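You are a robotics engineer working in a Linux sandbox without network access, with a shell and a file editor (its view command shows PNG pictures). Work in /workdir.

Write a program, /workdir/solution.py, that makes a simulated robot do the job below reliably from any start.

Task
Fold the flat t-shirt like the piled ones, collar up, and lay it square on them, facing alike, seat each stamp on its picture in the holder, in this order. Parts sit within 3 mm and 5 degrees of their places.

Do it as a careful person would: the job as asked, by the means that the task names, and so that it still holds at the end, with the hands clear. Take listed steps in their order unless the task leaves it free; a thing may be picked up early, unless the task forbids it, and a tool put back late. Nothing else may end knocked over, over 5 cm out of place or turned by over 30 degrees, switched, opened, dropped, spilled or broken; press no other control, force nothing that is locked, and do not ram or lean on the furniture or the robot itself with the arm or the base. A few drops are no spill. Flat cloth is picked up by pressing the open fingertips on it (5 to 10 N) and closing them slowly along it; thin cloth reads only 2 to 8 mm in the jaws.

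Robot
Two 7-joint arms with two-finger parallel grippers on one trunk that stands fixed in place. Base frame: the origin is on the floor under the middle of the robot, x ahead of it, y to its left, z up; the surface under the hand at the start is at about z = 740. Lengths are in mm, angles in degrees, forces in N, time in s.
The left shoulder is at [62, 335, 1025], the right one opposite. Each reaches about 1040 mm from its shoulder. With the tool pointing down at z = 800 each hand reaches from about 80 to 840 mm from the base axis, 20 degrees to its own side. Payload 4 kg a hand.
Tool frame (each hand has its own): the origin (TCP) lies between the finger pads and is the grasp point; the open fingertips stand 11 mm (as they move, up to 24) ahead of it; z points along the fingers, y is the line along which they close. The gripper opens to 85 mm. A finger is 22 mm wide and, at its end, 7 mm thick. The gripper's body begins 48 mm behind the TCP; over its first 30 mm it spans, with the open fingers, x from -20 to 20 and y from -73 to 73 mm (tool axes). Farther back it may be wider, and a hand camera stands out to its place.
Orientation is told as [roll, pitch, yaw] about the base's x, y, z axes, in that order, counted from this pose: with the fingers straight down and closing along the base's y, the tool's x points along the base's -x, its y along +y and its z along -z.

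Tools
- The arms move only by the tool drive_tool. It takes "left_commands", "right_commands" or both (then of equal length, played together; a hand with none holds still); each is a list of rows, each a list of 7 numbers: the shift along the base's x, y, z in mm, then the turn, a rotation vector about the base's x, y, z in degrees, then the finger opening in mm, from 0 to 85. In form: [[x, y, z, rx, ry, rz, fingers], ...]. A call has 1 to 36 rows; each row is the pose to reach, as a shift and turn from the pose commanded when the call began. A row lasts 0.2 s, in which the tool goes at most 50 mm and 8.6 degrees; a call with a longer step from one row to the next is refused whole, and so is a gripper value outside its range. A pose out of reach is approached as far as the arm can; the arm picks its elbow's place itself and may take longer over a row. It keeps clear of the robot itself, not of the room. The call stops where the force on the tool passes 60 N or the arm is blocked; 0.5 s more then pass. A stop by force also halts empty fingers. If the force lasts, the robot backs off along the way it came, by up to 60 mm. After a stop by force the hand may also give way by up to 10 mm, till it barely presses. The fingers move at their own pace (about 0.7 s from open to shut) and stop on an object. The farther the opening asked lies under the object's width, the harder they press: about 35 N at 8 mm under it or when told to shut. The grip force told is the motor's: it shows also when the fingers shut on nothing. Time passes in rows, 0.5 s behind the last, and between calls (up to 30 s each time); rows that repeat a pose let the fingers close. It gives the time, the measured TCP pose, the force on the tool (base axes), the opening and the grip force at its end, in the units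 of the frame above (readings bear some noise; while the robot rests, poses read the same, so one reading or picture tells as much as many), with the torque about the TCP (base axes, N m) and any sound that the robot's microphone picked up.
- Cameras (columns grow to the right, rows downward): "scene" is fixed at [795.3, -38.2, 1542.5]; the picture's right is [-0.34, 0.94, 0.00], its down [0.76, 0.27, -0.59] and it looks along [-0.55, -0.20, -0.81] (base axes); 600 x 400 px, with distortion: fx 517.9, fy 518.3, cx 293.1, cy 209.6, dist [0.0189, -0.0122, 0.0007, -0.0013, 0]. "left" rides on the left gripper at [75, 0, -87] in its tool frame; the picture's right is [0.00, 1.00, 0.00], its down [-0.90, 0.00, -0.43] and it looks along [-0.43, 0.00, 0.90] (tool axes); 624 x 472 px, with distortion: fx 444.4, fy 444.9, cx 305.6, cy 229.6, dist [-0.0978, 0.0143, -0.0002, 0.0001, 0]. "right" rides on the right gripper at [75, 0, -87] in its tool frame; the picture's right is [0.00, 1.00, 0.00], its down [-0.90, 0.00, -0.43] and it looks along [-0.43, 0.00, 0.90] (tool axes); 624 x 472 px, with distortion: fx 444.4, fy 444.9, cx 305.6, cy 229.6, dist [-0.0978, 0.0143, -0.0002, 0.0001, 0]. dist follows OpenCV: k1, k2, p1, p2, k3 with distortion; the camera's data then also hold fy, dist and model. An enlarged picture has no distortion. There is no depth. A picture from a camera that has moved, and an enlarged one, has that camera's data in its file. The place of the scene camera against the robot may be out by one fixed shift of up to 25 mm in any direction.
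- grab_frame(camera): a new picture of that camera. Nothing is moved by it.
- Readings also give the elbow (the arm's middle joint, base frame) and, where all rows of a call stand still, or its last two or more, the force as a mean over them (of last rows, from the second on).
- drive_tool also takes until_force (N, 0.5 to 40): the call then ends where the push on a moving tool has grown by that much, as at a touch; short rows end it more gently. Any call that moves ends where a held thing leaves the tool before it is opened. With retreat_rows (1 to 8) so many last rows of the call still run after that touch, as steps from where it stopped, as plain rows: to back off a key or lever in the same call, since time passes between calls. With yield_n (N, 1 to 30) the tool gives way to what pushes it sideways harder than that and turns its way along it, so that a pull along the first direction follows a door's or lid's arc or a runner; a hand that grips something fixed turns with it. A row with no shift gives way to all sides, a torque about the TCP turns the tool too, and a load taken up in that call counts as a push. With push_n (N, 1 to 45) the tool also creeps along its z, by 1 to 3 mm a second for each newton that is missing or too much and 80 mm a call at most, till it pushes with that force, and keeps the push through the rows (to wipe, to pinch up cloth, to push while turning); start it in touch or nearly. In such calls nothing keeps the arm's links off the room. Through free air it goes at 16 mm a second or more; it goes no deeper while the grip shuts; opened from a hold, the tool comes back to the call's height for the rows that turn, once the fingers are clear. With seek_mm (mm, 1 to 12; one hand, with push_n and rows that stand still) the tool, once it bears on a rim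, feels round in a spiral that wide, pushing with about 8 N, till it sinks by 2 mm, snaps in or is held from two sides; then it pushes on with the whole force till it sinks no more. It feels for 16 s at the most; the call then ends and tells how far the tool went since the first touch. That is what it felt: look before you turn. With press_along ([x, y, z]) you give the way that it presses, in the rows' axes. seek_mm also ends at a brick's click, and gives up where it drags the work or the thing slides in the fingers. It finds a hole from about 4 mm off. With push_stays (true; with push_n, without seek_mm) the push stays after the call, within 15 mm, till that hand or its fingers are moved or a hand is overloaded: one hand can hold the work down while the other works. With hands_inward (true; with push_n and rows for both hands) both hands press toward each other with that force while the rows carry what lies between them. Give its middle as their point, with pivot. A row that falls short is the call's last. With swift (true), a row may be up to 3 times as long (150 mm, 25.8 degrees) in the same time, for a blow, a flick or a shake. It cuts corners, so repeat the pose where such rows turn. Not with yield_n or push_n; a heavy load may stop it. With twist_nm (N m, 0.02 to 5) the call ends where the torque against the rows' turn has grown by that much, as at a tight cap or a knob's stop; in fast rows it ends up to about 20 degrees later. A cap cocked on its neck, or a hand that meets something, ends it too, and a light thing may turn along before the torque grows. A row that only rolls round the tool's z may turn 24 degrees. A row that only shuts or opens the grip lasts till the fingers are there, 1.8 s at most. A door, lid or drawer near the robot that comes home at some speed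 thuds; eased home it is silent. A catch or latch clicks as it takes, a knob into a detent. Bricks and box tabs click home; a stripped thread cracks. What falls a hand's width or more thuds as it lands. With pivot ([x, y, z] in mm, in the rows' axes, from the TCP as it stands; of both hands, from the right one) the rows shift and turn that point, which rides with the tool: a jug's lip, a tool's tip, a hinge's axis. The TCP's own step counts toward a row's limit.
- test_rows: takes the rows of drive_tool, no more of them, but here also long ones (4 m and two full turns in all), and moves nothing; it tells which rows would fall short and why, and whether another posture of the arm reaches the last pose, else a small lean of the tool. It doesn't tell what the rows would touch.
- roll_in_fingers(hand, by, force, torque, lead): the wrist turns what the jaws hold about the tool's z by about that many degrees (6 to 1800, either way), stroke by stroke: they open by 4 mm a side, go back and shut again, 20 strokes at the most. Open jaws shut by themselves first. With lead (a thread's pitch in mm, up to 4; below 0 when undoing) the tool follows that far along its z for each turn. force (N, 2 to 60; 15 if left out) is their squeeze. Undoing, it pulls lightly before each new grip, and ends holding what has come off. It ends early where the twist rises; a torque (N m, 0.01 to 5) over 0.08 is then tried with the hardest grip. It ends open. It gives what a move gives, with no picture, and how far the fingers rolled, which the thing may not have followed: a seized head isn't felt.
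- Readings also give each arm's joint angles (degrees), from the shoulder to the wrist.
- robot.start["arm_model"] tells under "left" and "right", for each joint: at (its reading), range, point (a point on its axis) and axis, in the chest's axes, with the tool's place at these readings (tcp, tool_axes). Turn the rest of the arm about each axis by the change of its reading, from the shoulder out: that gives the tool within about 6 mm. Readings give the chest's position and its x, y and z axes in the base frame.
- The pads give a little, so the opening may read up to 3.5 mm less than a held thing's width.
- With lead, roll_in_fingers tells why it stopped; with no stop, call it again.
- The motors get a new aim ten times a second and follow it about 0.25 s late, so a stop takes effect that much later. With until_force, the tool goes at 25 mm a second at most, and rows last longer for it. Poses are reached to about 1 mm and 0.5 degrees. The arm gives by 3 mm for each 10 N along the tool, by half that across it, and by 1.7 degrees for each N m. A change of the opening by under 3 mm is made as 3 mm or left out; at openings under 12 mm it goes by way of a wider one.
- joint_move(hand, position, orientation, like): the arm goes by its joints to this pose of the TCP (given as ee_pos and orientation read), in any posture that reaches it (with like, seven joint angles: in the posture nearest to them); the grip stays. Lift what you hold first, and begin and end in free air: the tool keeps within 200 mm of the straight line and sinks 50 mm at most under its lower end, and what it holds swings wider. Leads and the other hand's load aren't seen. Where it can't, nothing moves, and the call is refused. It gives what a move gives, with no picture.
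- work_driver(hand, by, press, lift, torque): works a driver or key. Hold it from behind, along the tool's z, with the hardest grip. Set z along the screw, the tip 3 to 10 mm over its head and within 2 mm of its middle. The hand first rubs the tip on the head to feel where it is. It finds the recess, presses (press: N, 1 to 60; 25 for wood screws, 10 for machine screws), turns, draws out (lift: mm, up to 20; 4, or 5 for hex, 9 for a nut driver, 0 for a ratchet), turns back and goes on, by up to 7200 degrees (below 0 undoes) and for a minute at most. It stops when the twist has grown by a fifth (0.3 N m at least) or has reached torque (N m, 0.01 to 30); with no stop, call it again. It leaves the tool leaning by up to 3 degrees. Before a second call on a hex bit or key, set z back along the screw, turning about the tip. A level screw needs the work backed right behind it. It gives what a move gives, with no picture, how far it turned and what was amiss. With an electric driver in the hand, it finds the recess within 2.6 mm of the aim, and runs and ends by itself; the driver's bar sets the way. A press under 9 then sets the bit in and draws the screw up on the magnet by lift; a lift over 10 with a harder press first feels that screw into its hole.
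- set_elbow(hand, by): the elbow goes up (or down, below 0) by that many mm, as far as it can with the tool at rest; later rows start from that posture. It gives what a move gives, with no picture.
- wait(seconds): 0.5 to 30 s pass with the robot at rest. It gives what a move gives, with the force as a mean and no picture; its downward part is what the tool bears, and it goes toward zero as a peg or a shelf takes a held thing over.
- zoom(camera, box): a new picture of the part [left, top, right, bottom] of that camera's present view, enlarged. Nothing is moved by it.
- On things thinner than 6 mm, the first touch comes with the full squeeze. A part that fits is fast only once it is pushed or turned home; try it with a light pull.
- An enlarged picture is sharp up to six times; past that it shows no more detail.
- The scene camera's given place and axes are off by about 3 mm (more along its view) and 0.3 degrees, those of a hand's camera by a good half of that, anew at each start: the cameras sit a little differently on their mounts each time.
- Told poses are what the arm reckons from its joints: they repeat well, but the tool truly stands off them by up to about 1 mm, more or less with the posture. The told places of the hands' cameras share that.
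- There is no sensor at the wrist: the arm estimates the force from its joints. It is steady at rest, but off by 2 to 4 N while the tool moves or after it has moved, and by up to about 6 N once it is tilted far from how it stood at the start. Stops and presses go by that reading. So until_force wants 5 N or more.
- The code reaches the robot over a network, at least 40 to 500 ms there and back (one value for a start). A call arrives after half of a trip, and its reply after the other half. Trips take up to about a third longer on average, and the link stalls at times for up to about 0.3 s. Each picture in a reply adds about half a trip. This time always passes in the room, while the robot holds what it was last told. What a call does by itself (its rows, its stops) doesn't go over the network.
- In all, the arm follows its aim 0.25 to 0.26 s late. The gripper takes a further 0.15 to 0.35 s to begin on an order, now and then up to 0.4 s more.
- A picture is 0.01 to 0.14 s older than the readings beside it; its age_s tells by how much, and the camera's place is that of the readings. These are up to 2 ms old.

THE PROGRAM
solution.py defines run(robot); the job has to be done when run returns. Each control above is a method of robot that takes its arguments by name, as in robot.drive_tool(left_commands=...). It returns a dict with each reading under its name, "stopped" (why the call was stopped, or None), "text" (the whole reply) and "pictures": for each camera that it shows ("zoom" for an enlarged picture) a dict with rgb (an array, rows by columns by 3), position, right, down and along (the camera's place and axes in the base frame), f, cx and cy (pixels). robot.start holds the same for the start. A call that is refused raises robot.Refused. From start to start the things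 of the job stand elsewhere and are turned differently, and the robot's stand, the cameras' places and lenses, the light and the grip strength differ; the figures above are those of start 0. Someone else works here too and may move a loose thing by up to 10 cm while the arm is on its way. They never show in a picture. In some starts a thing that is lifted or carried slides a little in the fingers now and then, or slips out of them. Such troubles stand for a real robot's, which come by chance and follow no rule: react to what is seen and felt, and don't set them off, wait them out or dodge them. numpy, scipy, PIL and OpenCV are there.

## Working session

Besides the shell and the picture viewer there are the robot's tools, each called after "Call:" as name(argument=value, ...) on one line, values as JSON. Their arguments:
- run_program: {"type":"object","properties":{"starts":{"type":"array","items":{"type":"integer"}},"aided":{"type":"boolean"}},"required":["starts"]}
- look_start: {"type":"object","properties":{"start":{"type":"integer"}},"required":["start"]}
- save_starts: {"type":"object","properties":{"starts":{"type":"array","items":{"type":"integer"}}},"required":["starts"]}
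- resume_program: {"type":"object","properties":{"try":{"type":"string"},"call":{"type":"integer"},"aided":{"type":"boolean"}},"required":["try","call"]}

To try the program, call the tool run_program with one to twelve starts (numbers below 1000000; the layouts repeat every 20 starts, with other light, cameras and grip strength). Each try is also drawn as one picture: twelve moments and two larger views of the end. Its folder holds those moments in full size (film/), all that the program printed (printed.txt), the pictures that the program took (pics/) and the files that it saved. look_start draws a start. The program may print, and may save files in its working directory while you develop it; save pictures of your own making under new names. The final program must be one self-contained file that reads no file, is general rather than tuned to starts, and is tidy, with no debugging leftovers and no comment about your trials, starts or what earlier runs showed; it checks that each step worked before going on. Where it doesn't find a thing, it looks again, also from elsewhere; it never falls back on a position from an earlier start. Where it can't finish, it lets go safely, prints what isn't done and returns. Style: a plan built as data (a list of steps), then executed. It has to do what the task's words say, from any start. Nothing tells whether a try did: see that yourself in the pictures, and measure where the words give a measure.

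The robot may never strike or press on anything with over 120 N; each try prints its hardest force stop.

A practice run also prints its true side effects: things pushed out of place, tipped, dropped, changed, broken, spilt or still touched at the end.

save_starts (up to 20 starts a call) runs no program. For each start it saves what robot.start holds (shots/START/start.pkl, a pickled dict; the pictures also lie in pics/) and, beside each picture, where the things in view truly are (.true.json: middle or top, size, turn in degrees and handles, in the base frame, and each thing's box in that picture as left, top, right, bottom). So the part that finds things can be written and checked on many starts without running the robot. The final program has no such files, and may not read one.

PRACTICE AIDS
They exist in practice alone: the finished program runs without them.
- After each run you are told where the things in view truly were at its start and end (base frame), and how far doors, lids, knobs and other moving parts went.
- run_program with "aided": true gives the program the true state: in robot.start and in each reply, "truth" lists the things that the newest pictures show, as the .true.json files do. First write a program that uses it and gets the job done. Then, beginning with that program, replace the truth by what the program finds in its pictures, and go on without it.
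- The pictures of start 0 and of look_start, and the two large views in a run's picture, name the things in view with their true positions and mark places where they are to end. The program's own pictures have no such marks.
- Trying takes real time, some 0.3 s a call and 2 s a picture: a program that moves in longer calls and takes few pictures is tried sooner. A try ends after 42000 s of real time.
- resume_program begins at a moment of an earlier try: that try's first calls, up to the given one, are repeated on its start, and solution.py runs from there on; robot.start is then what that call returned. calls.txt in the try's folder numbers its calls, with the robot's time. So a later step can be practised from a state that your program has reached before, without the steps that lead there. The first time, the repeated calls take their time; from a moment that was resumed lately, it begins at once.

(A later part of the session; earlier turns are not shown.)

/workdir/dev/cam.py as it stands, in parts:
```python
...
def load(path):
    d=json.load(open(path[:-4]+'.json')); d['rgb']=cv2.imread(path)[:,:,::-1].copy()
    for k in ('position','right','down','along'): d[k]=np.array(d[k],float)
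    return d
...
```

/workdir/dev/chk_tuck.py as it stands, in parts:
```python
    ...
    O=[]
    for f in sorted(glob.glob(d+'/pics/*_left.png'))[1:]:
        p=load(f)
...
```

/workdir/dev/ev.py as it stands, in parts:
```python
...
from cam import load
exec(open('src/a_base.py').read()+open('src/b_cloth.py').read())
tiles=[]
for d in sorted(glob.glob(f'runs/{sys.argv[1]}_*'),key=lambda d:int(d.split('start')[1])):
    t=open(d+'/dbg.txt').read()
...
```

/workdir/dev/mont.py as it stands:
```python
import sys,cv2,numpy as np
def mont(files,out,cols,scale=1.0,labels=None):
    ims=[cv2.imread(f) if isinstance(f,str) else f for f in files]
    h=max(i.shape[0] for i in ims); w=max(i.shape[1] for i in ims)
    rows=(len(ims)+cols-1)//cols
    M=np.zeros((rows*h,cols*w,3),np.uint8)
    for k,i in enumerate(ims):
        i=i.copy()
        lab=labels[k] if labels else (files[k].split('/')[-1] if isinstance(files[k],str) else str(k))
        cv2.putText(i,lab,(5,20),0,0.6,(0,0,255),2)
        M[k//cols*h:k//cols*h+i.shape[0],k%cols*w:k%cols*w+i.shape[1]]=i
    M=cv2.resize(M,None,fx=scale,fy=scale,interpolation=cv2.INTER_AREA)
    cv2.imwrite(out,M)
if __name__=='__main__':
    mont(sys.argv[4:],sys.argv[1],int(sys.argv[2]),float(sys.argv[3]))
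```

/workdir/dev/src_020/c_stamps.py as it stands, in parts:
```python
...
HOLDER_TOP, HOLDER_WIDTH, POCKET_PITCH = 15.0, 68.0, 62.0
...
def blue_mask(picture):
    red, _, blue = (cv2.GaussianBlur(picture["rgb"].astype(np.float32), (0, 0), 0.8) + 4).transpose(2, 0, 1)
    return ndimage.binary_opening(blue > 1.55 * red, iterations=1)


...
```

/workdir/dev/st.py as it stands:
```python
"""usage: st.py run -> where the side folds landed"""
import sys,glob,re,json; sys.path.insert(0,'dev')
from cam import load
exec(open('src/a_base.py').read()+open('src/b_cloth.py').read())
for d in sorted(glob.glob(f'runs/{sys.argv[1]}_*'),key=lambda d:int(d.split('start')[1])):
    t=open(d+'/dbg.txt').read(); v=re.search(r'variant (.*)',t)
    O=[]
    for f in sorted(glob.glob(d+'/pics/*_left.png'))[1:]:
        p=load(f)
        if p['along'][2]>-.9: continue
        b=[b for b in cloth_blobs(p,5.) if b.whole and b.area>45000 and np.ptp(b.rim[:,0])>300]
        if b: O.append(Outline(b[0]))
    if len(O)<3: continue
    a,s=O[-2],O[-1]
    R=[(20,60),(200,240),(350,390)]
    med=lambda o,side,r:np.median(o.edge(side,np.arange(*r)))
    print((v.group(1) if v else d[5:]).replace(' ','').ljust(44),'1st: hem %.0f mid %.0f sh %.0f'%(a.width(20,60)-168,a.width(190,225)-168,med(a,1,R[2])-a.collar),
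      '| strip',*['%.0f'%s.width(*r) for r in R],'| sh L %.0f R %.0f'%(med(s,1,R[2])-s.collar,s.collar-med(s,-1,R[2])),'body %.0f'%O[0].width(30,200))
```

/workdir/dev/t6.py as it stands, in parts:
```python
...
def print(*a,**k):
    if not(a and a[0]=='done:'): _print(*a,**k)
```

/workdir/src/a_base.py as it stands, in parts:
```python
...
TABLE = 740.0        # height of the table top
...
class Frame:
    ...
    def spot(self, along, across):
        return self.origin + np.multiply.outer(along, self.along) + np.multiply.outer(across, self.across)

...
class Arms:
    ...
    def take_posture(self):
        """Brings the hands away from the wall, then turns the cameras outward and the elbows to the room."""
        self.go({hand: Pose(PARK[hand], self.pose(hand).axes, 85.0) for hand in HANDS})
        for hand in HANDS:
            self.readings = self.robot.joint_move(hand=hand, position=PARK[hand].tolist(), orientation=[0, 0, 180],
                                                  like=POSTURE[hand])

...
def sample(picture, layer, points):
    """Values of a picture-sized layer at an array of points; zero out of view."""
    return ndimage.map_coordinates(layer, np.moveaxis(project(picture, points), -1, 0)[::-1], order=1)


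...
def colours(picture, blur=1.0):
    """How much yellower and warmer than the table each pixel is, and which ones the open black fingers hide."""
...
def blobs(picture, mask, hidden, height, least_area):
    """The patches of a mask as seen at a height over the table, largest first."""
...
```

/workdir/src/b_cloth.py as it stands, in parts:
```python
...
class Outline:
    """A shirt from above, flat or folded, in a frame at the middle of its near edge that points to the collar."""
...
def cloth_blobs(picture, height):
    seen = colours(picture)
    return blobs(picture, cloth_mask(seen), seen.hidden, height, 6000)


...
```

Call:
run_program(starts=[20,21,22,44,25,27,28,29,31,33,35,36], aided=true)

```text
start 20: the program ran to its end; ended at 232 s after 137 calls; force stops 0; side effects: none; picture: runs/021_start20/film.png
truly, at the start (base frame, mm): stamped yellow t-shirt middle [465.0, 134.0, 742.0], its own corners (two of the hem, then the upper outer ends) [[227.0, 291.0, 742.0], [240.0, -41.0, 742.0], [590.0, -113.0, 743.0], [569.0, 391.0, 743.0]], the middle of its top edge [668.0, 143.0, 742.0], 100% lying open; wooden coffee stamp middle [284.0, -156.0, 749.0], turned -69.0 degrees; wooden cup stamp middle [356.0, -164.0, 749.0], turned -75.0 degrees; wooden steam stamp middle [457.0, -136.0, 749.0], turned -107.0 degrees; blue stamp holder middle [560.0, -350.0, 747.0], turned -90.0 degrees; brown ink cube middle [670.0, -400.0, 749.0], turned -90.0 degrees; folded yellow t-shirt middle [352.0, -352.0, 771.0], turned -93.0 degrees; folded yellow t-shirt middle [362.0, -353.0, 750.0], turned -96.0 degrees
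truly, at the end (base frame, mm): stamped yellow t-shirt middle [342.0, -345.0, 796.0], its own corners (two of the hem, then the upper outer ends) [[450.0, -295.0, 794.0], [442.0, -388.0, 785.0], [392.0, -301.0, 813.0], [402.0, -379.0, 789.0]], the middle of its top edge [456.0, -345.0, 795.0], 26% lying open; wooden coffee stamp middle [559.0, -349.0, 757.0], turned -90.0 degrees; wooden cup stamp middle [560.0, -412.0, 757.0], turned -89.0 degrees; wooden steam stamp middle [560.0, -288.0, 757.0], turned -90.0 degrees; folded yellow t-shirt middle [352.0, -352.0, 771.0], turned -93.0 degrees; folded yellow t-shirt middle [362.0, -353.0, 750.0], turned -96.0 degrees; blue stamp holder middle [560.0, -350.0, 747.0], turned -90.0 degrees; brown ink cube middle [670.0, -400.0, 749.0], turned -90.0 degrees
laid shirt: edges within 15 mm and size within 12 mm of the pile's, collar 5 mm off its middle

start 21: the program ran to its end; ended at 251 s after 144 calls; force stops 0; side effects: none; picture: runs/021_start21/film.png
truly, at the start (base frame, mm): stamped yellow t-shirt middle [474.0, 112.0, 742.0], its own corners (two of the hem, then the upper outer ends) [[244.0, 280.0, 742.0], [241.0, -52.0, 742.0], [587.0, -141.0, 743.0], [591.0, 363.0, 743.0]], the middle of its top edge [677.0, 110.0, 742.0], 100% lying open; wooden coffee stamp middle [253.0, -170.0, 749.0], turned -78.0 degrees; wooden cup stamp middle [351.0, -132.0, 749.0], turned -97.0 degrees; wooden steam stamp middle [457.0, -132.0, 749.0], turned -97.0 degrees; blue stamp holder middle [560.0, -350.0, 747.0], turned -90.0 degrees; folded yellow t-shirt middle [344.0, -342.0, 771.0], turned -89.0 degrees; folded yellow t-shirt middle [354.0, -338.0, 750.0], turned -92.0 degrees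; brown ink cube middle [670.0, -400.0, 749.0], turned -90.0 degrees
truly, at the end (base frame, mm): stamped yellow t-shirt middle [334.0, -342.0, 795.0], its own corners (two of the hem, then the upper outer ends) [[436.0, -306.0, 787.0], [429.0, -362.0, 787.0], [373.0, -301.0, 794.0], [372.0, -376.0, 791.0]], the middle of its top edge [448.0, -337.0, 783.0], 26% lying open; wooden coffee stamp middle [560.0, -351.0, 757.0], turned -90.0 degrees; wooden cup stamp middle [561.0, -413.0, 757.0], turned -90.0 degrees; wooden steam stamp middle [561.0, -289.0, 757.0], turned -90.0 degrees; folded yellow t-shirt middle [344.0, -342.0, 771.0], turned -89.0 degrees; folded yellow t-shirt middle [354.0, -338.0, 750.0], turned -92.0 degrees; blue stamp holder middle [561.0, -350.0, 747.0], turned -90.0 degrees; brown ink cube middle [670.0, -400.0, 749.0], turned -90.0 degrees
laid shirt: edges within 14 mm and size within 16 mm of the pile's, collar 1 mm off its middle

start 22: the program ran to its end; ended at 293 s after 146 calls; force stops 0; side effects: none; picture: runs/021_start22/film.png
truly, at the start (base frame, mm): stamped yellow t-shirt middle [481.0, 70.0, 742.0], its own corners (two of the hem, then the upper outer ends) [[249.0, 237.0, 742.0], [250.0, -96.0, 742.0], [596.0, -182.0, 743.0], [596.0, 323.0, 743.0]], the middle of its top edge [684.0, 70.0, 742.0], 100% lying open; wooden coffee stamp middle [276.0, -163.0, 749.0], turned -91.0 degrees; wooden cup stamp middle [361.0, -182.0, 749.0], turned -90.0 degrees; wooden steam stamp middle [466.0, -166.0, 749.0], turned -100.0 degrees; blue stamp holder middle [560.0, -350.0, 747.0], turned -90.0 degrees; folded yellow t-shirt middle [359.0, -340.0, 771.0], turned -97.0 degrees; folded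 yellow t-shirt middle [369.0, -344.0, 750.0], turned -100.0 degrees; brown ink cube middle [670.0, -400.0, 749.0], turned -90.0 degrees
truly, at the end (base frame, mm): stamped yellow t-shirt middle [352.0, -335.0, 799.0], its own corners (two of the hem, then the upper outer ends) [[456.0, -327.0, 791.0], [433.0, -356.0, 791.0], [416.0, -296.0, 806.0], [378.0, -373.0, 797.0]], the middle of its top edge [465.0, -344.0, 785.0], 27% lying open; wooden coffee stamp middle [560.0, -350.0, 757.0], turned -90.0 degrees; wooden cup stamp middle [560.0, -411.0, 757.0], turned -90.0 degrees; wooden steam stamp middle [561.0, -287.0, 757.0], turned -91.0 degrees; folded yellow t-shirt middle [359.0, -340.0, 771.0], turned -97.0 degrees; folded yellow t-shirt middle [369.0, -344.0, 750.0], turned -100.0 degrees; blue stamp holder middle [560.0, -350.0, 747.0], turned -90.0 degrees; brown ink cube middle [670.0, -400.0, 749.0], turned -90.0 degrees
laid shirt: edges within 8 mm and size within 13 mm of the pile's, collar 8 mm off its middle

start 44: the program ran to its end; ended at 273 s after 156 calls; force stops 0; side effects: none; picture: runs/021_start44/film.png
truly, at the start (base frame, mm): stamped yellow t-shirt middle [490.0, 140.0, 742.0], its own corners (two of the hem, then the upper outer ends) [[258.0, 306.0, 742.0], [259.0, -27.0, 742.0], [606.0, -112.0, 743.0], [604.0, 393.0, 743.0]], the middle of its top edge [693.0, 141.0, 742.0], 100% lying open; wooden coffee stamp middle [259.0, -128.0, 749.0], turned -92.0 degrees; wooden cup stamp middle [374.0, -185.0, 749.0], turned -91.0 degrees; wooden steam stamp middle [454.0, -160.0, 749.0], turned -83.0 degrees; folded yellow t-shirt middle [359.0, -355.0, 771.0], turned -84.0 degrees; blue stamp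 holder middle [560.0, -350.0, 747.0], turned -90.0 degrees; folded yellow t-shirt middle [371.0, -347.0, 750.0], turned -87.0 degrees; brown ink cube middle [670.0, -400.0, 749.0], turned -90.0 degrees
truly, at the end (base frame, mm): stamped yellow t-shirt middle [346.0, -352.0, 798.0], its own corners (two of the hem, then the upper outer ends) [[444.0, -333.0, 792.0], [441.0, -352.0, 793.0], [378.0, -306.0, 804.0], [377.0, -382.0, 793.0]], the middle of its top edge [457.0, -318.0, 796.0], 25% lying open; wooden coffee stamp middle [561.0, -349.0, 757.0], turned -90.0 degrees; wooden cup stamp middle [560.0, -412.0, 757.0], turned -90.0 degrees; wooden steam stamp middle [560.0, -288.0, 757.0], turned -90.0 degrees; folded yellow t-shirt middle [359.0, -355.0, 771.0], turned -84.0 degrees; folded yellow t-shirt middle [371.0, -347.0, 750.0], turned -87.0 degrees; blue stamp holder middle [561.0, -350.0, 747.0], turned -90.0 degrees; brown ink cube middle [670.0, -400.0, 749.0], turned -90.0 degrees
laid shirt: edges within 17 mm and size within 16 mm of the pile's, collar 0 mm off its middle
trying again: a move ended early: stopped in row 13 (right hand): the held thing left the tool; the commanded pose is now the measured one

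start 25: the program ran to its end; ended at 287 s after 146 calls; force stops 0; side effects: none; picture: runs/021_start25/film.png
truly, at the start (base frame, mm): stamped yellow t-shirt middle [481.0, 70.0, 742.0], its own corners (two of the hem, then the upper outer ends) [[249.0, 237.0, 742.0], [250.0, -96.0, 742.0], [596.0, -182.0, 743.0], [596.0, 323.0, 743.0]], the middle of its top edge [684.0, 70.0, 742.0], 100% lying open; wooden coffee stamp middle [275.0, -162.0, 749.0], turned -122.0 degrees; wooden cup stamp middle [366.0, -188.0, 749.0], turned -78.0 degrees; wooden steam stamp middle [437.0, -157.0, 749.0], turned -69.0 degrees; blue stamp holder middle [560.0, -350.0, 747.0], turned -90.0 degrees; folded yellow t-shirt middle [346.0, -345.0, 771.0], turned -92.0 degrees; folded yellow t-shirt middle [356.0, -344.0, 750.0], turned -95.0 degrees; brown ink cube middle [670.0, -400.0, 749.0], turned -90.0 degrees
truly, at the end (base frame, mm): stamped yellow t-shirt middle [337.0, -348.0, 795.0], its own corners (two of the hem, then the upper outer ends) [[443.0, -315.0, 789.0], [449.0, -394.0, 791.0], [385.0, -299.0, 797.0], [380.0, -398.0, 794.0]], the middle of its top edge [445.0, -355.0, 788.0], 25% lying open; wooden coffee stamp middle [560.0, -350.0, 757.0], turned -89.0 degrees; wooden cup stamp middle [560.0, -412.0, 757.0], turned -90.0 degrees; wooden steam stamp middle [561.0, -287.0, 757.0], turned -90.0 degrees; folded yellow t-shirt middle [346.0, -345.0, 771.0], turned -92.0 degrees; folded yellow t-shirt middle [356.0, -344.0, 750.0], turned -95.0 degrees; blue stamp holder middle [560.0, -350.0, 747.0], turned -90.0 degrees; brown ink cube middle [670.0, -400.0, 749.0], turned -90.0 degrees
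laid shirt: edges within 14 mm and size within 15 mm of the pile's, collar 2 mm off its middle

start 27: the program ran to its end; ended at 282 s after 150 calls; force stops 0; side effects: none; picture: runs/021_start27/film.png
truly, at the start (base frame, mm): stamped yellow t-shirt middle [516.0, 129.0, 742.0], its own corners (two of the hem, then the upper outer ends) [[276.0, 283.0, 742.0], [294.0, -49.0, 742.0], [644.0, -116.0, 743.0], [617.0, 387.0, 743.0]], the middle of its top edge [719.0, 140.0, 742.0], 100% lying open; wooden coffee stamp middle [324.0, -187.0, 749.0], turned -81.0 degrees; wooden cup stamp middle [393.0, -164.0, 749.0], turned -81.0 degrees; wooden steam stamp middle [477.0, -127.0, 749.0], turned -92.0 degrees; blue stamp holder middle [610.0, -350.0, 747.0], turned -90.0 degrees; folded yellow t-shirt middle [390.0, -349.0, 771.0], turned -88.0 degrees; folded yellow t-shirt middle [400.0, -344.0, 750.0], turned -91.0 degrees; brown ink cube middle [720.0, -400.0, 749.0], turned -90.0 degrees
truly, at the end (base frame, mm): stamped yellow t-shirt middle [379.0, -344.0, 796.0], its own corners (two of the hem, then the upper outer ends) [[476.0, -328.0, 795.0], [481.0, -370.0, 789.0], [414.0, -287.0, 805.0], [410.0, -375.0, 791.0]], the middle of its top edge [489.0, -329.0, 788.0], 26% lying open; wooden coffee stamp middle [610.0, -351.0, 757.0], turned -90.0 degrees; wooden cup stamp middle [611.0, -412.0, 757.0], turned -90.0 degrees; wooden steam stamp middle [611.0, -288.0, 757.0], turned -90.0 degrees; folded yellow t-shirt middle [390.0, -349.0, 771.0], turned -88.0 degrees; folded yellow t-shirt middle [400.0, -344.0, 750.0], turned -91.0 degrees; blue stamp holder middle [610.0, -351.0, 747.0], turned -90.0 degrees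; brown ink cube middle [720.0, -400.0, 749.0], turned -90.0 degrees
laid shirt: edges within 11 mm and size within 7 mm of the pile's, collar 2 mm off its middle
trying again: the fingers missed the stamp

start 28: the program ran to its end; ended at 167 s after 74 calls; force stops 0; side effects: none; picture: runs/021_start28/film.png
truly, at the start (base frame, mm): stamped yellow t-shirt middle [481.0, 70.0, 742.0], its own corners (two of the hem, then the upper outer ends) [[249.0, 237.0, 742.0], [250.0, -96.0, 742.0], [596.0, -182.0, 743.0], [596.0, 323.0, 743.0]], the middle of its top edge [684.0, 70.0, 742.0], 100% lying open; wooden coffee stamp middle [246.0, -189.0, 749.0], turned -91.0 degrees; wooden cup stamp middle [349.0, -174.0, 749.0], turned -61.0 degrees; wooden steam stamp middle [450.0, -151.0, 749.0], turned -95.0 degrees; folded yellow t-shirt middle [358.0, -347.0, 771.0], turned -94.0 degrees; folded yellow t-shirt middle [368.0, -348.0, 750.0], turned -97.0 degrees; blue stamp holder middle [560.0, -350.0, 747.0], turned -90.0 degrees; brown ink cube middle [670.0, -400.0, 749.0], turned -90.0 degrees
truly, at the end (base frame, mm): stamped yellow t-shirt middle [350.0, -344.0, 796.0], its own corners (two of the hem, then the upper outer ends) [[451.0, -300.0, 786.0], [453.0, -410.0, 788.0], [394.0, -288.0, 802.0], [403.0, -369.0, 792.0]], the middle of its top edge [462.0, -352.0, 783.0], 26% lying open; wooden coffee stamp middle [246.0, -189.0, 749.0], turned -91.0 degrees; wooden cup stamp middle [349.0, -174.0, 749.0], turned -61.0 degrees; wooden steam stamp middle [450.0, -151.0, 749.0], turned -95.0 degrees; blue stamp holder middle [560.0, -350.0, 747.0], turned -90.0 degrees; folded yellow t-shirt middle [358.0, -347.0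, 771.0], turned -94.0 degrees; brown ink cube middle [670.0, -400.0, 749.0], turned -90.0 degrees; folded yellow t-shirt middle [368.0, -348.0, 750.0], turned -97.0 degrees
laid shirt: edges within 12 mm and size within 17 mm of the pile's, collar 3 mm off its middle
stopped, since the holder's pictures cannot be read
not done: read the pictures in the holder; find the stamps; seat the stamp of the right pocket; seat the stamp of the middle pocket; seat the stamp of the left pocket; take the hands clear

start 29: the program ran to its end; ended at 273 s after 137 calls; force stops 0; side effects: none; picture: runs/021_start29/film.png
truly, at the start (base frame, mm): stamped yellow t-shirt middle [481.0, 70.0, 742.0], its own corners (two of the hem, then the upper outer ends) [[249.0, 237.0, 742.0], [250.0, -96.0, 742.0], [596.0, -182.0, 743.0], [596.0, 323.0, 743.0]], the middle of its top edge [684.0, 70.0, 742.0], 100% lying open; wooden coffee stamp middle [274.0, -144.0, 749.0], turned -102.0 degrees; wooden cup stamp middle [348.0, -166.0, 749.0], turned -93.0 degrees; wooden steam stamp middle [461.0, -179.0, 749.0], turned -79.0 degrees; folded yellow t-shirt middle [347.0, -353.0, 771.0], turned -87.0 degrees; folded yellow t-shirt middle [359.0, -347.0, 750.0], turned -89.0 degrees; blue stamp holder middle [560.0, -350.0, 747.0], turned -90.0 degrees; brown ink cube middle [670.0, -400.0, 749.0], turned -90.0 degrees
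truly, at the end (base frame, mm): stamped yellow t-shirt middle [339.0, -349.0, 796.0], its own corners (two of the hem, then the upper outer ends) [[447.0, -288.0, 793.0], [442.0, -380.0, 792.0], [384.0, -308.0, 806.0], [377.0, -389.0, 793.0]], the middle of its top edge [451.0, -328.0, 787.0], 27% lying open; wooden coffee stamp middle [560.0, -351.0, 757.0], turned -90.0 degrees; wooden cup stamp middle [559.0, -412.0, 757.0], turned -90.0 degrees; wooden steam stamp middle [560.0, -287.0, 757.0], turned -90.0 degrees; folded yellow t-shirt middle [347.0, -353.0, 771.0], turned -87.0 degrees; folded yellow t-shirt middle [359.0, -347.0, 750.0], turned -89.0 degrees; blue stamp holder middle [560.0, -350.0, 747.0], turned -90.0 degrees; brown ink cube middle [670.0, -400.0, 749.0], turned -90.0 degrees
laid shirt: edges within 11 mm and size within 12 mm of the pile's, collar 11 mm off its middle

start 31: the program ran to its end; ended at 275 s after 148 calls; force stops 0; side effects: none; picture: runs/021_start31/film.png
truly, at the start (base frame, mm): stamped yellow t-shirt middle [481.0, 20.0, 742.0], its own corners (two of the hem, then the upper outer ends) [[249.0, 187.0, 742.0], [250.0, -146.0, 742.0], [596.0, -232.0, 743.0], [596.0, 273.0, 743.0]], the middle of its top edge [684.0, 20.0, 742.0], 100% lying open; wooden coffee stamp middle [288.0, -182.0, 749.0], turned -112.0 degrees; wooden cup stamp middle [368.0, -222.0, 749.0], turned -92.0 degrees; wooden steam stamp middle [451.0, -185.0, 749.0], turned -74.0 degrees; folded yellow t-shirt middle [355.0, -395.0, 771.0], turned -93.0 degrees; folded yellow t-shirt middle [365.0, -395.0, 750.0], turned -96.0 degrees; blue stamp holder middle [560.0, -400.0, 747.0], turned -90.0 degrees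; brown ink cube middle [670.0, -450.0, 749.0], turned -90.0 degrees
truly, at the end (base frame, mm): stamped yellow t-shirt middle [348.0, -393.0, 797.0], its own corners (two of the hem, then the upper outer ends) [[450.0, -353.0, 783.0], [447.0, -449.0, 789.0], [399.0, -342.0, 803.0], [384.0, -441.0, 790.0]], the middle of its top edge [456.0, -407.0, 783.0], 26% lying open; wooden coffee stamp middle [560.0, -399.0, 757.0], turned -90.0 degrees; wooden cup stamp middle [561.0, -463.0, 757.0], turned -90.0 degrees; wooden steam stamp middle [560.0, -337.0, 757.0], turned -90.0 degrees; folded yellow t-shirt middle [355.0, -395.0, 771.0], turned -93.0 degrees; folded yellow t-shirt middle [365.0, -395.0, 750.0], turned -96.0 degrees; blue stamp holder middle [561.0, -400.0, 747.0], turned -90.0 degrees; brown ink cube middle [670.0, -450.0, 749.0], turned -90.0 degrees
laid shirt: edges within 8 mm and size within 8 mm of the pile's, collar 5 mm off its middle

start 33: the program ran to its end; ended at 283 s after 137 calls; force stops 0; side effects: none; picture: runs/021_start33/film.png
truly, at the start (base frame, mm): stamped yellow t-shirt middle [518.0, 138.0, 742.0], its own corners (two of the hem, then the upper outer ends) [[275.0, 287.0, 742.0], [299.0, -45.0, 742.0], [650.0, -106.0, 743.0], [615.0, 397.0, 743.0]], the middle of its top edge [720.0, 152.0, 742.0], 100% lying open; wooden coffee stamp middle [268.0, -141.0, 749.0], turned -85.0 degrees; wooden cup stamp middle [347.0, -145.0, 749.0], turned -64.0 degrees; wooden steam stamp middle [473.0, -170.0, 749.0], turned -89.0 degrees; folded yellow t-shirt middle [352.0, -358.0, 771.0], turned -91.0 degrees; blue stamp holder middle [560.0, -350.0, 747.0], turned -90.0 degrees; folded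 yellow t-shirt middle [362.0, -356.0, 750.0], turned -94.0 degrees; brown ink cube middle [670.0, -400.0, 749.0], turned -90.0 degrees
truly, at the end (base frame, mm): stamped yellow t-shirt middle [340.0, -357.0, 796.0], its own corners (two of the hem, then the upper outer ends) [[437.0, -336.0, 786.0], [403.0, -380.0, 796.0], [398.0, -309.0, 802.0], [364.0, -398.0, 807.0]], the middle of its top edge [455.0, -350.0, 783.0], 27% lying open; wooden coffee stamp middle [561.0, -350.0, 757.0], turned -90.0 degrees; wooden cup stamp middle [561.0, -412.0, 757.0], turned -90.0 degrees; wooden steam stamp middle [560.0, -288.0, 757.0], turned -89.0 degrees; folded yellow t-shirt middle [352.0, -358.0, 771.0], turned -91.0 degrees; folded yellow t-shirt middle [362.0, -356.0, 750.0], turned -94.0 degrees; blue stamp holder middle [560.0, -350.0, 747.0], turned -90.0 degrees; brown ink cube middle [670.0, -400.0, 749.0], turned -90.0 degrees
laid shirt: edges within 11 mm and size within 12 mm of the pile's, collar 9 mm off its middle

start 35: the program ran to its end; ended at 329 s after 167 calls; force stops 0; side effects: none; picture: runs/021_start35/film.png
truly, at the start (base frame, mm): stamped yellow t-shirt middle [465.0, 82.0, 742.0], its own corners (two of the hem, then the upper outer ends) [[219.0, 226.0, 742.0], [250.0, -105.0, 742.0], [601.0, -159.0, 743.0], [556.0, 343.0, 743.0]], the middle of its top edge [667.0, 100.0, 742.0], 100% lying open; wooden coffee stamp middle [256.0, -214.0, 749.0], turned -87.0 degrees; wooden cup stamp middle [361.0, -210.0, 749.0], turned -103.0 degrees; wooden steam stamp middle [460.0, -181.0, 749.0], turned -89.0 degrees; folded yellow t-shirt middle [365.0, -405.0, 771.0], turned -89.0 degrees; folded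 yellow t-shirt middle [375.0, -401.0, 750.0], turned -91.0 degrees; blue stamp holder middle [560.0, -400.0, 747.0], turned -90.0 degrees; brown ink cube middle [670.0, -450.0, 749.0], turned -90.0 degrees
truly, at the end (base frame, mm): stamped yellow t-shirt middle [348.0, -402.0, 797.0], its own corners (two of the hem, then the upper outer ends) [[424.0, -406.0, 791.0], [439.0, -408.0, 791.0], [385.0, -344.0, 802.0], [389.0, -415.0, 799.0]], the middle of its top edge [461.0, -394.0, 783.0], 26% lying open; wooden coffee stamp middle [560.0, -400.0, 757.0], turned -90.0 degrees; wooden cup stamp middle [560.0, -462.0, 757.0], turned -90.0 degrees; wooden steam stamp middle [560.0, -338.0, 757.0], turned -89.0 degrees; folded yellow t-shirt middle [365.0, -405.0, 771.0], turned -89.0 degrees; folded yellow t-shirt middle [375.0, -401.0, 750.0], turned -91.0 degrees; blue stamp holder middle [560.0, -400.0, 747.0], turned -90.0 degrees; brown ink cube middle [670.0, -450.0, 749.0], turned -90.0 degrees
laid shirt: edges within 15 mm and size within 14 mm of the pile's, collar 2 mm off its middle
trying again: a move ended early: stopped in row 9 (right hand): the held thing left the tool; the commanded pose is now the measured one

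start 36: the program ran to its end; ended at 256 s after 137 calls; force stops 0; side effects: none; picture: runs/021_start36/film.png
truly, at the start (base frame, mm): stamped yellow t-shirt middle [518.0, 141.0, 742.0], its own corners (two of the hem, then the upper outer ends) [[290.0, 311.0, 742.0], [284.0, -21.0, 742.0], [628.0, -113.0, 743.0], [637.0, 391.0, 743.0]], the middle of its top edge [721.0, 137.0, 742.0], 100% lying open; wooden coffee stamp middle [311.0, -168.0, 749.0], turned -76.0 degrees; wooden cup stamp middle [397.0, -143.0, 749.0], turned -69.0 degrees; wooden steam stamp middle [515.0, -126.0, 749.0], turned -93.0 degrees; folded yellow t-shirt middle [396.0, -346.0, 771.0], turned -88.0 degrees; folded yellow t-shirt middle [406.0, -342.0, 750.0], turned -91.0 degrees; blue stamp holder middle [610.0, -350.0, 747.0], turned -90.0 degrees; brown ink cube middle [720.0, -400.0, 749.0], turned -90.0 degrees
truly, at the end (base frame, mm): stamped yellow t-shirt middle [382.0, -345.0, 797.0], its own corners (two of the hem, then the upper outer ends) [[462.0, -328.0, 799.0], [495.0, -391.0, 784.0], [417.0, -289.0, 813.0], [421.0, -349.0, 786.0]], the middle of its top edge [492.0, -335.0, 783.0], 26% lying open; wooden coffee stamp middle [610.0, -351.0, 757.0], turned -90.0 degrees; wooden cup stamp middle [611.0, -413.0, 757.0], turned -90.0 degrees; wooden steam stamp middle [610.0, -288.0, 757.0], turned -90.0 degrees; folded yellow t-shirt middle [396.0, -346.0, 771.0], turned -88.0 degrees; folded yellow t-shirt middle [406.0, -342.0, 750.0], turned -91.0 degrees; blue stamp holder middle [610.0, -350.0, 747.0], turned -90.0 degrees; brown ink cube middle [720.0, -400.0, 749.0], turned -90.0 degrees
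laid shirt: edges within 11 mm and size within 10 mm of the pile's, collar 2 mm off its middle
```

```bash
cd /workdir; python3 dev/sum.py 021; python3 dev/st.py 021; python3 dev/ev.py 021 4; grep -h "as seen" runs/021_*/dbg.txt | sort -k4 -n | awk '{printf "%s%s ", substr($3,1,1), $4}'; echo; grep -h tucked runs/021_*/dbg.txt | tr '\n' ' '; ls runs/021_start28/pics | tail -12
```

```text
20D                                      7.6 8.4 | L 84 101 107 R 88 89 89 | u -11..228 W 196 fill 0.85 | 826 63 -31 53 -24 13
21E                                      7.7 9.0 | L 81 89 94 R 84 89 93 | u -14..230 W 188 fill 0.87 | 818 34 -22 40 -35 3
22F                                      7.5 7.2 | L 87 94 95 R 86 92 92 | u -4..235 W 188 fill 0.88 | 823 23 -9 49 -33 7
25D                                      8.2 8.2 | L 83 89 95 R 86 95 98 | u -14..229 W 193 fill 0.86 | 817 34 -44 48 -51 -6
27E                                      8.4 8.4 | L 91 98 103 R 88 87 88 | u -7..228 W 192 fill 0.87 | 818 17 -25 60 -28 15
28F                                      7.2 7.2 | L 84 91 98 R 90 91 93 | u -11..232 W 191 fill 0.85 | 829 51 -58 59 -21 0
29G                                      7.7 7.1 | L 87 99 103 R 89 88 90 | u -9..233 W 194 fill 0.87 | 819 57 -34 41 -39 17
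31D                                      8.1 6.8 | L 88 92 92 R 87 98 101 | u -5..231 W 193 fill 0.88 | 822 49 -47 56 -44 -5
33E                                      8.4 7.9 | L 85 95 97 R 85 94 96 | u -8..228 W 193 fill 0.87 | 818 22 -23 48 -42 8
35F                                      8.3 8.0 | L 87 92 92 R 86 86 85 | u -13..226 W 179 fill 0.91 | 823 -3 -6 59 -12 8
36G                                      8.9 7.9 | L 82 95 97 R 87 91 90 | u -10..227 W 188 fill 0.87 | 821 16 -48 56 -4 8
44G                                      8.1 7.8 | L 82 88 90 R 86 84 84 | u -15..228 W 176 fill 0.88 | 829 13 -5 47 -29 27
20D                                          1st: hem 69 mid 69 sh 75 | strip 170 174 169 | sh L 75 R 94 body 328
21E                                          1st: hem 73 mid 73 sh 77 | strip 172 166 164 | sh L 75 R 89 body 329
22F                                          1st: hem 75 mid 76 sh 83 | strip 175 178 176 | sh L 85 R 91 body 330
25D                                          1st: hem 71 mid 71 sh 74 | strip 178 165 157 | sh L 78 R 78 body 331
27E                                          1st: hem 73 mid 78 sh 83 | strip 176 179 176 | sh L 83 R 94 body 330
28F                                          1st: hem 78 mid 80 sh 87 | strip 183 173 168 | sh L 80 R 89 body 331
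29G                                          1st: hem 72 mid 75 sh 85 | strip 184 174 173 | sh L 73 R 100 body 329
31D                                          1st: hem 69 mid 73 sh 80 | strip 170 170 171 | sh L 90 R 81 body 328
33E                                          1st: hem 75 mid 77 sh 82 | strip 170 175 174 | sh L 81 R 93 body 330
35F                                          1st: hem 73 mid 73 sh 80 | strip 173 178 175 | sh L 84 R 91 body 330
36G                                          1st: hem 77 mid 79 sh 87 | strip 170 175 171 | sh L 81 R 90 body 329
44G                                          1st: hem 74 mid 78 sh 85 | strip 170 166 160 | sh L 67 R 94 body 330
r0.000 r0.000 r0.000 r0.000 r0.000 r0.000 r0.000 r0.000 r0.000 r0.000 r0.001 r0.001 r0.001 r0.001 r0.001 r0.001 r0.001 r0.001 r0.001 r0.001 r0.001 r0.004 r0.004 r0.006 r0.006 r0.006 r0.007 r0.007 r0.008 r0.008 l0.010 r0.010 l0.011 l0.011 l0.011 l0.012 l0.013 l0.013 l0.013 l0.013 l0.013 l0.013 r0.013 r0.013 l0.014 r0.014 l0.015 l0.015 l0.015 l0.015 l0.016 l0.016 l0.016 l0.017 l0.017 l0.017 l0.017 l0.017 l0.017 l0.018 l0.019 l0.019 l0.020 l0.020 l0.020 r0.020 l0.022 l0.024 l0.024 r0.024 l0.026 l0.063 
tucked -8 2 tucked 16 2 tucked -8 2 tucked 6 2 tucked -3 4 tucked 8 1 tucked -7 2 tucked 19 11 tucked -3 6 tucked 11 2 tucked 0 5 tucked 12 5 tucked -3 6 tucked 15 1 tucked -3 5 tucked 12 6 tucked -4 3 tucked 9 2 tucked -7 5 tucked 9 2 tucked -1 7 tucked 4 2 tucked -3 6 tucked 6 2 086_right.json
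086_right.png
087_zoom.json
087_zoom.png
089_right.json
089_right.png
090_zoom.json
090_zoom.png
092_right.json
092_right.png
093_zoom.json
093_zoom.png
```

View /workdir/dev/m.jpg

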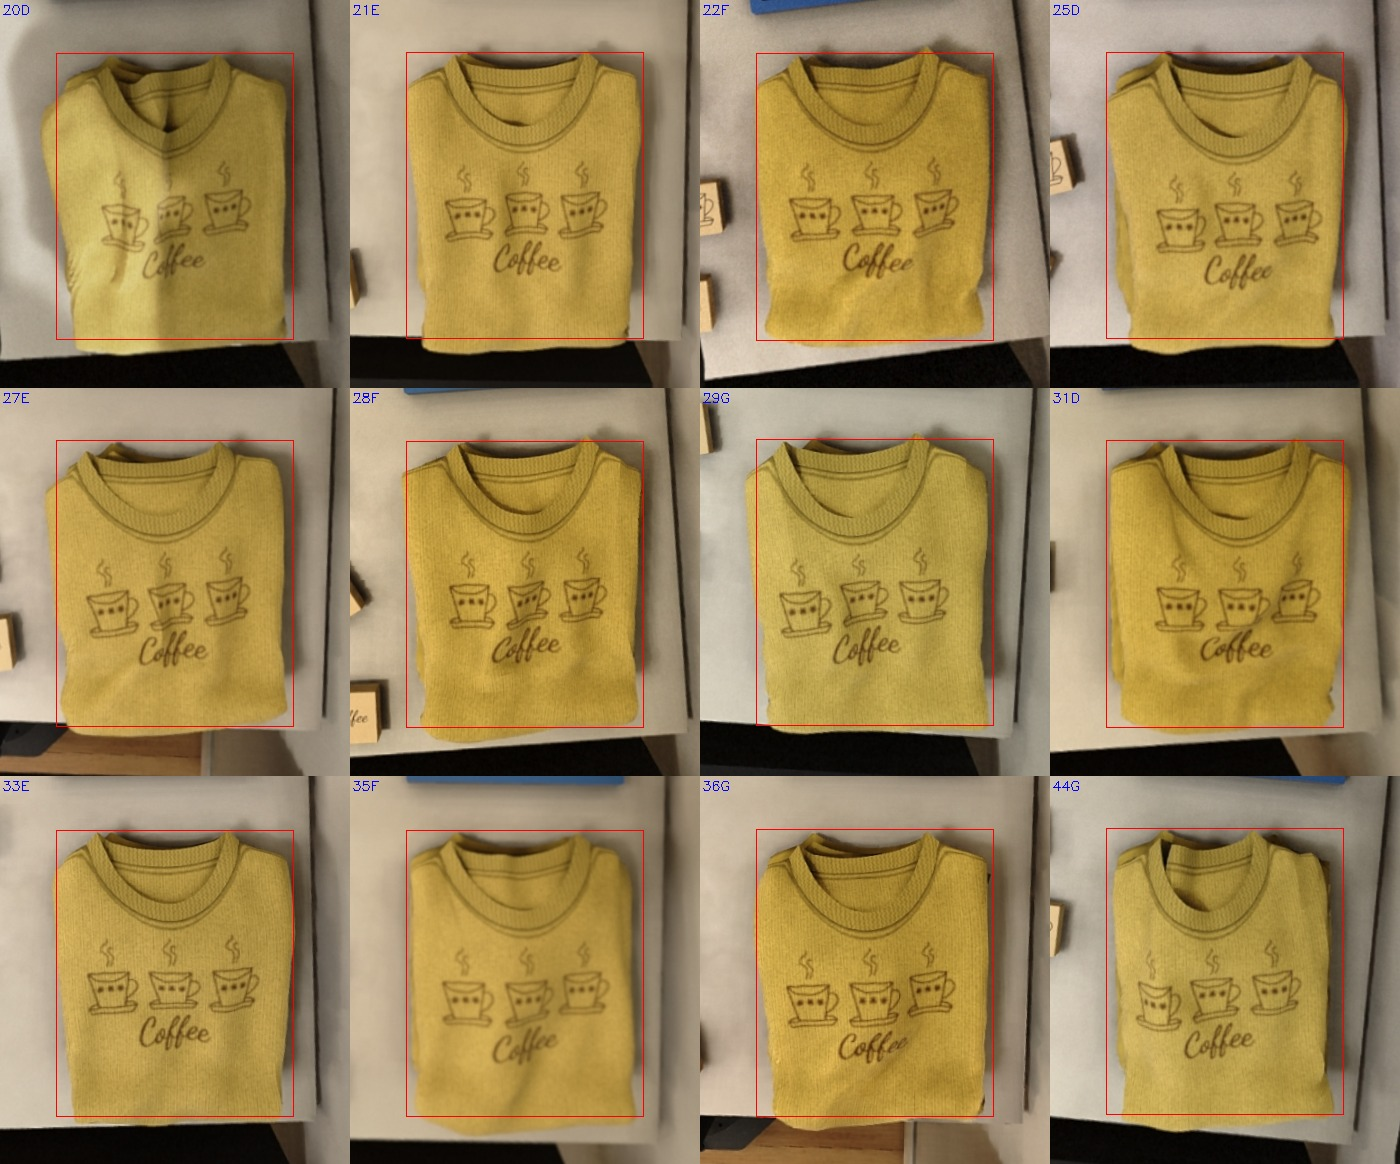

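```bash
cd /workdir; python3 dev/mont.py dev/m.jpg 2 0.9 runs/021_start28/pics/092_right.png runs/021_start28/pics/093_zoom.png
cat > dev/strips.py <<'E'
"""usage: strips.py run -> dev/m2.jpg rectified strips"""
import sys,glob,re,json; sys.path.insert(0,'dev')
from cam import load
exec(open('src/a_base.py').read()+open('src/b_cloth.py').read())
tiles=[]
for d in sorted(glob.glob(f'runs/{sys.argv[1]}_*'),key=lambda d:int(d.split('start')[1])):
    p=[p for p in map(load,sorted(glob.glob(d+'/pics/*_left.png'))[1:]) if p['position'][2]>1280][int(sys.argv[2]) if len(sys.argv)>2 else -1]
    o=Outline([b for b in cloth_blobs(p,5.) if b.area>45000 and np.ptp(b.rim[:,0])>300][0]); F=o.frame
    u,v=np.meshgrid(np.arange(470,-15,-1.),np.arange(115,-115,-1.)+o.collar,indexing='ij')
    P=np.concatenate([F.spot(u,v),np.full(u.shape+(1,),TABLE+10)],-1)
    im=np.stack([sample(p,p['rgb'][...,c].astype(np.float32),P) for c in range(3)],-1)
    im=np.clip((im*200/np.percentile(im[60:-60,60:-60],90)-60)*1.5,0,255).astype(np.uint8).copy()
    cv2.putText(im,d[14:],(2,14),0,.5,(255,0,0),1); tiles.append(im)
n=6
while len(tiles)%n: tiles.append(np.zeros_like(tiles[0]))
cv2.imwrite('dev/m2.jpg',np.vstack([np.hstack(tiles[i:i+n]) for i in range(0,len(tiles),n)])[...,::-1],[1,92])
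E
python3 dev/strips.py 021; for s in 20 21 22 25 27 28 29 31 33 35 36 44; do echo $s $(grep -m1 TRUTH runs/021_start$s/dbg.txt); done
```

```text
20 TRUTH top 761.0 corners (-9, 14, 2) (-1, -38, 2) (343, 50, 5) (334, -81, 1) (426, 1, 2)
21 TRUTH top 763.0 corners (-3, 11, 2) (4, -28, 1) (345, 17, 5) (327, -48, 1) (428, 1, 2)
22 TRUTH top 765.0 corners (0, 27, 2) (4, -30, 1) (348, 52, 5) (327, -35, 1) (432, 0, 2)
25 TRUTH top 765.0 corners (-1, 20, 2) (-3, -32, 2) (331, 48, 5) (328, -60, 1) (424, 0, 2)
27 TRUTH top 765.0 corners (-2, 20, 1) (1, -40, 2) (348, 46, 5) (325, -50, 1) (425, 0, 2)
28 TRUTH top 764.0 corners (-1, 18, 2) (1, -39, 1) (341, 57, 5) (329, -57, 1) (429, -3, 2)
29 TRUTH top 763.0 corners (-12, 31, 2) (2, -51, 1) (343, 28, 5) (320, -49, 1) (426, -2, 2)
31 TRUTH top 766.0 corners (-1, 34, 2) (1, -23, 2) (344, 65, 5) (327, -49, 1) (429, -2, 2)
33 TRUTH top 762.0 corners (4, 10, 2) (8, -30, 1) (352, 50, 5) (330, -48, 4) (431, 2, 2)
35 TRUTH top 764.0 corners (5, 25, 2) (5, -25, 2) (349, 57, 5) (332, -57, 1) (431, 0, 2)
36 TRUTH top 764.0 corners (2, 8, 2) (-1, -35, 2) (335, 47, 5) (326, -64, 1) (426, -2, 2)
44 TRUTH top 766.0 corners (-2, 4, 2) (2, -37, 2) (343, 17, 5) (331, -68, 1) (426, 3, 2)
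```

View /workdir/dev/m.jpg

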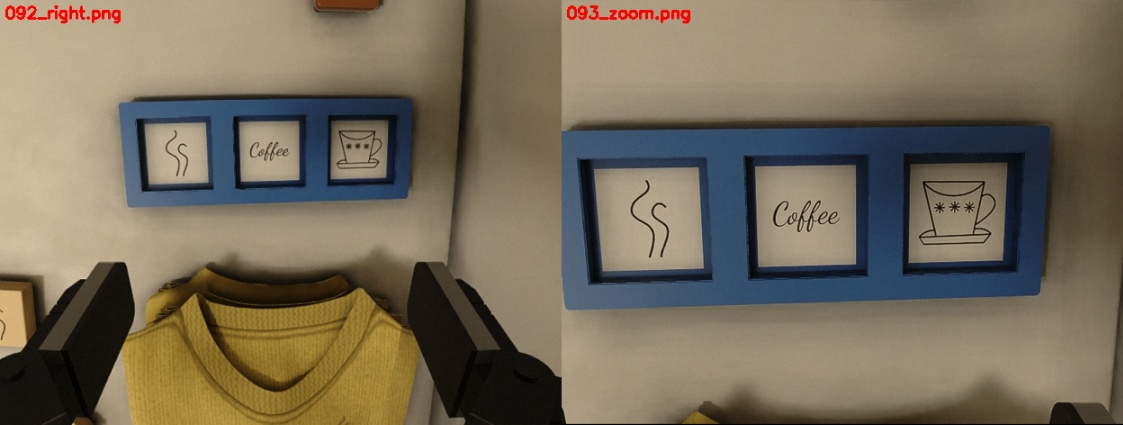

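View /workdir/dev/m2.jpg

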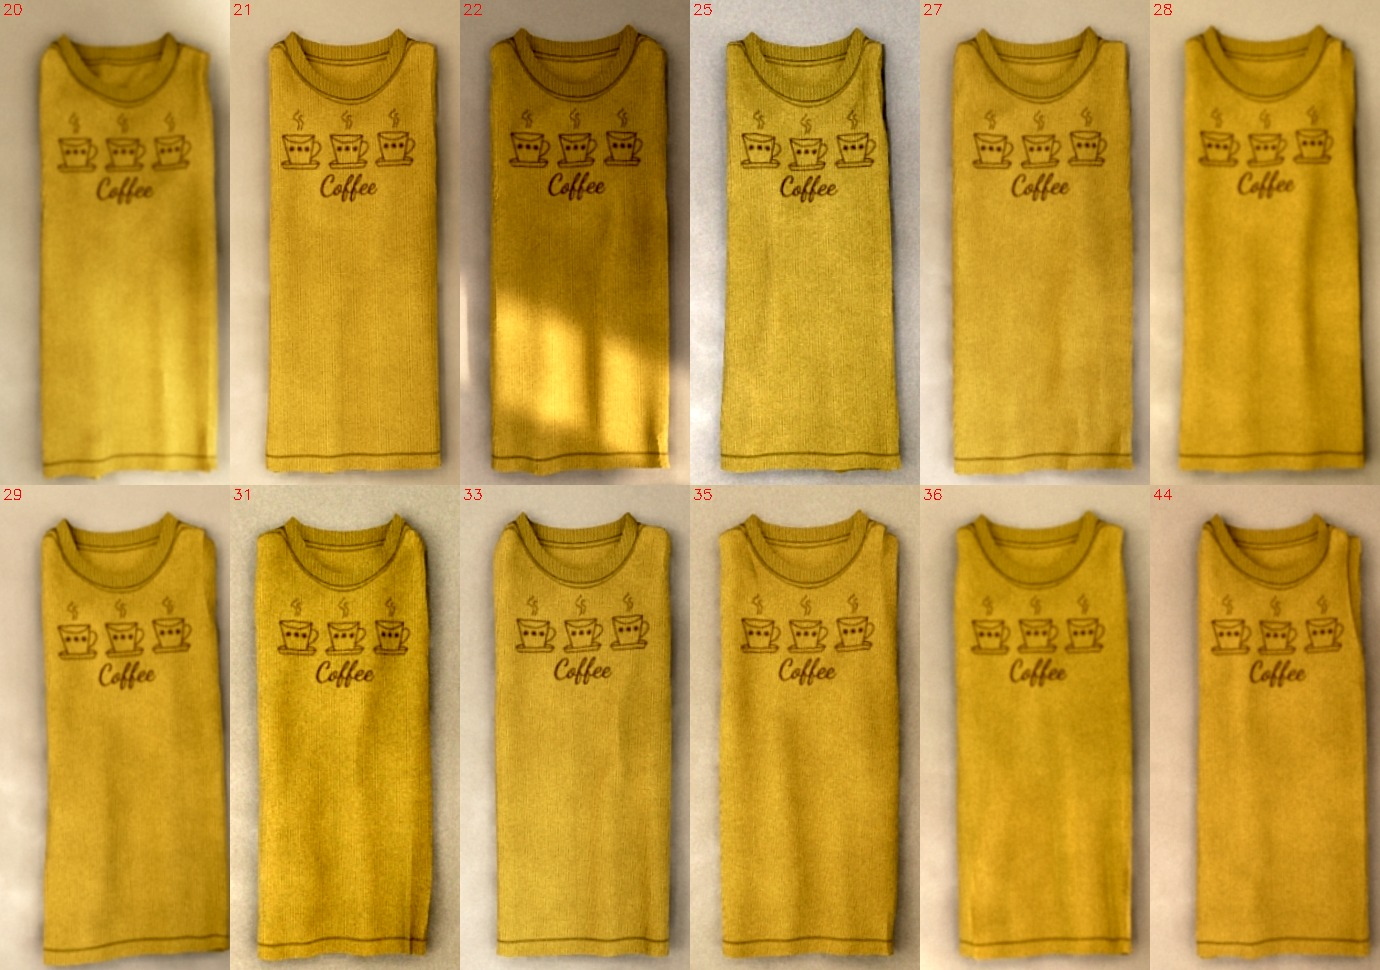

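```bash
cd /workdir; cat > /tmp/h.py <<'E'
import sys,glob; sys.path.insert(0,'dev')
from cam import load
exec(open('src/a_base.py').read()+open('src/b_cloth.py').read()+open('src/c_stamps.py').read())
p=load('runs/021_start28/pics/092_right.png'); z=load('runs/021_start28/pics/093_zoom.png')
m=blue_mask(p); f=blobs(p,m,colours(p).hidden,HOLDER_TOP,1500)
print([(b.middle,b.area,b.whole) for b in f], cv2.minAreaRect(f[0].rim.astype(np.float32)))
mz=blue_mask(z)
cv2.imwrite('dev/m.jpg',np.hstack([m,mz]).astype(np.uint8)*255)
r=p['rgb'].astype(float)+4
for x in (135,145,200,250,300,400,450): print(x, r[116:122,x].mean(0), r[170,x], (r[116:122,x,2]/r[116:122,x,0]).mean())
print(r[60,300])
E
python3 /tmp/h.py
```

```text
[(array([ 562.94728526, -366.55557209]), 10266.121259362902, True)] ((561.797607421875, -349.26983642578125), (192.0459747314453, 68.07903289794922), 89.98328399658203)Traceback (most recent call last):
  File "/tmp/h.py", line 8, in <module>
    cv2.imwrite('dev/m.jpg',np.hstack([m,mz]).astype(np.uint8)*255)
                            ~~~~~~~~~^^^^^^^^
    return _nx.concatenate(arrs, 1, dtype=dtype, casting=casting)
           ~~~~~~~~~~~~~~~^^^^^^^^^^^^^^^^^^^^^^^^^^^^^^^^^^^^^^^
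ValueError: all the input array dimensions except for the concatenation axis must match exactly, but along dimension 0, the array at index 0 has size 472 and the array at index 1 has size 471
```

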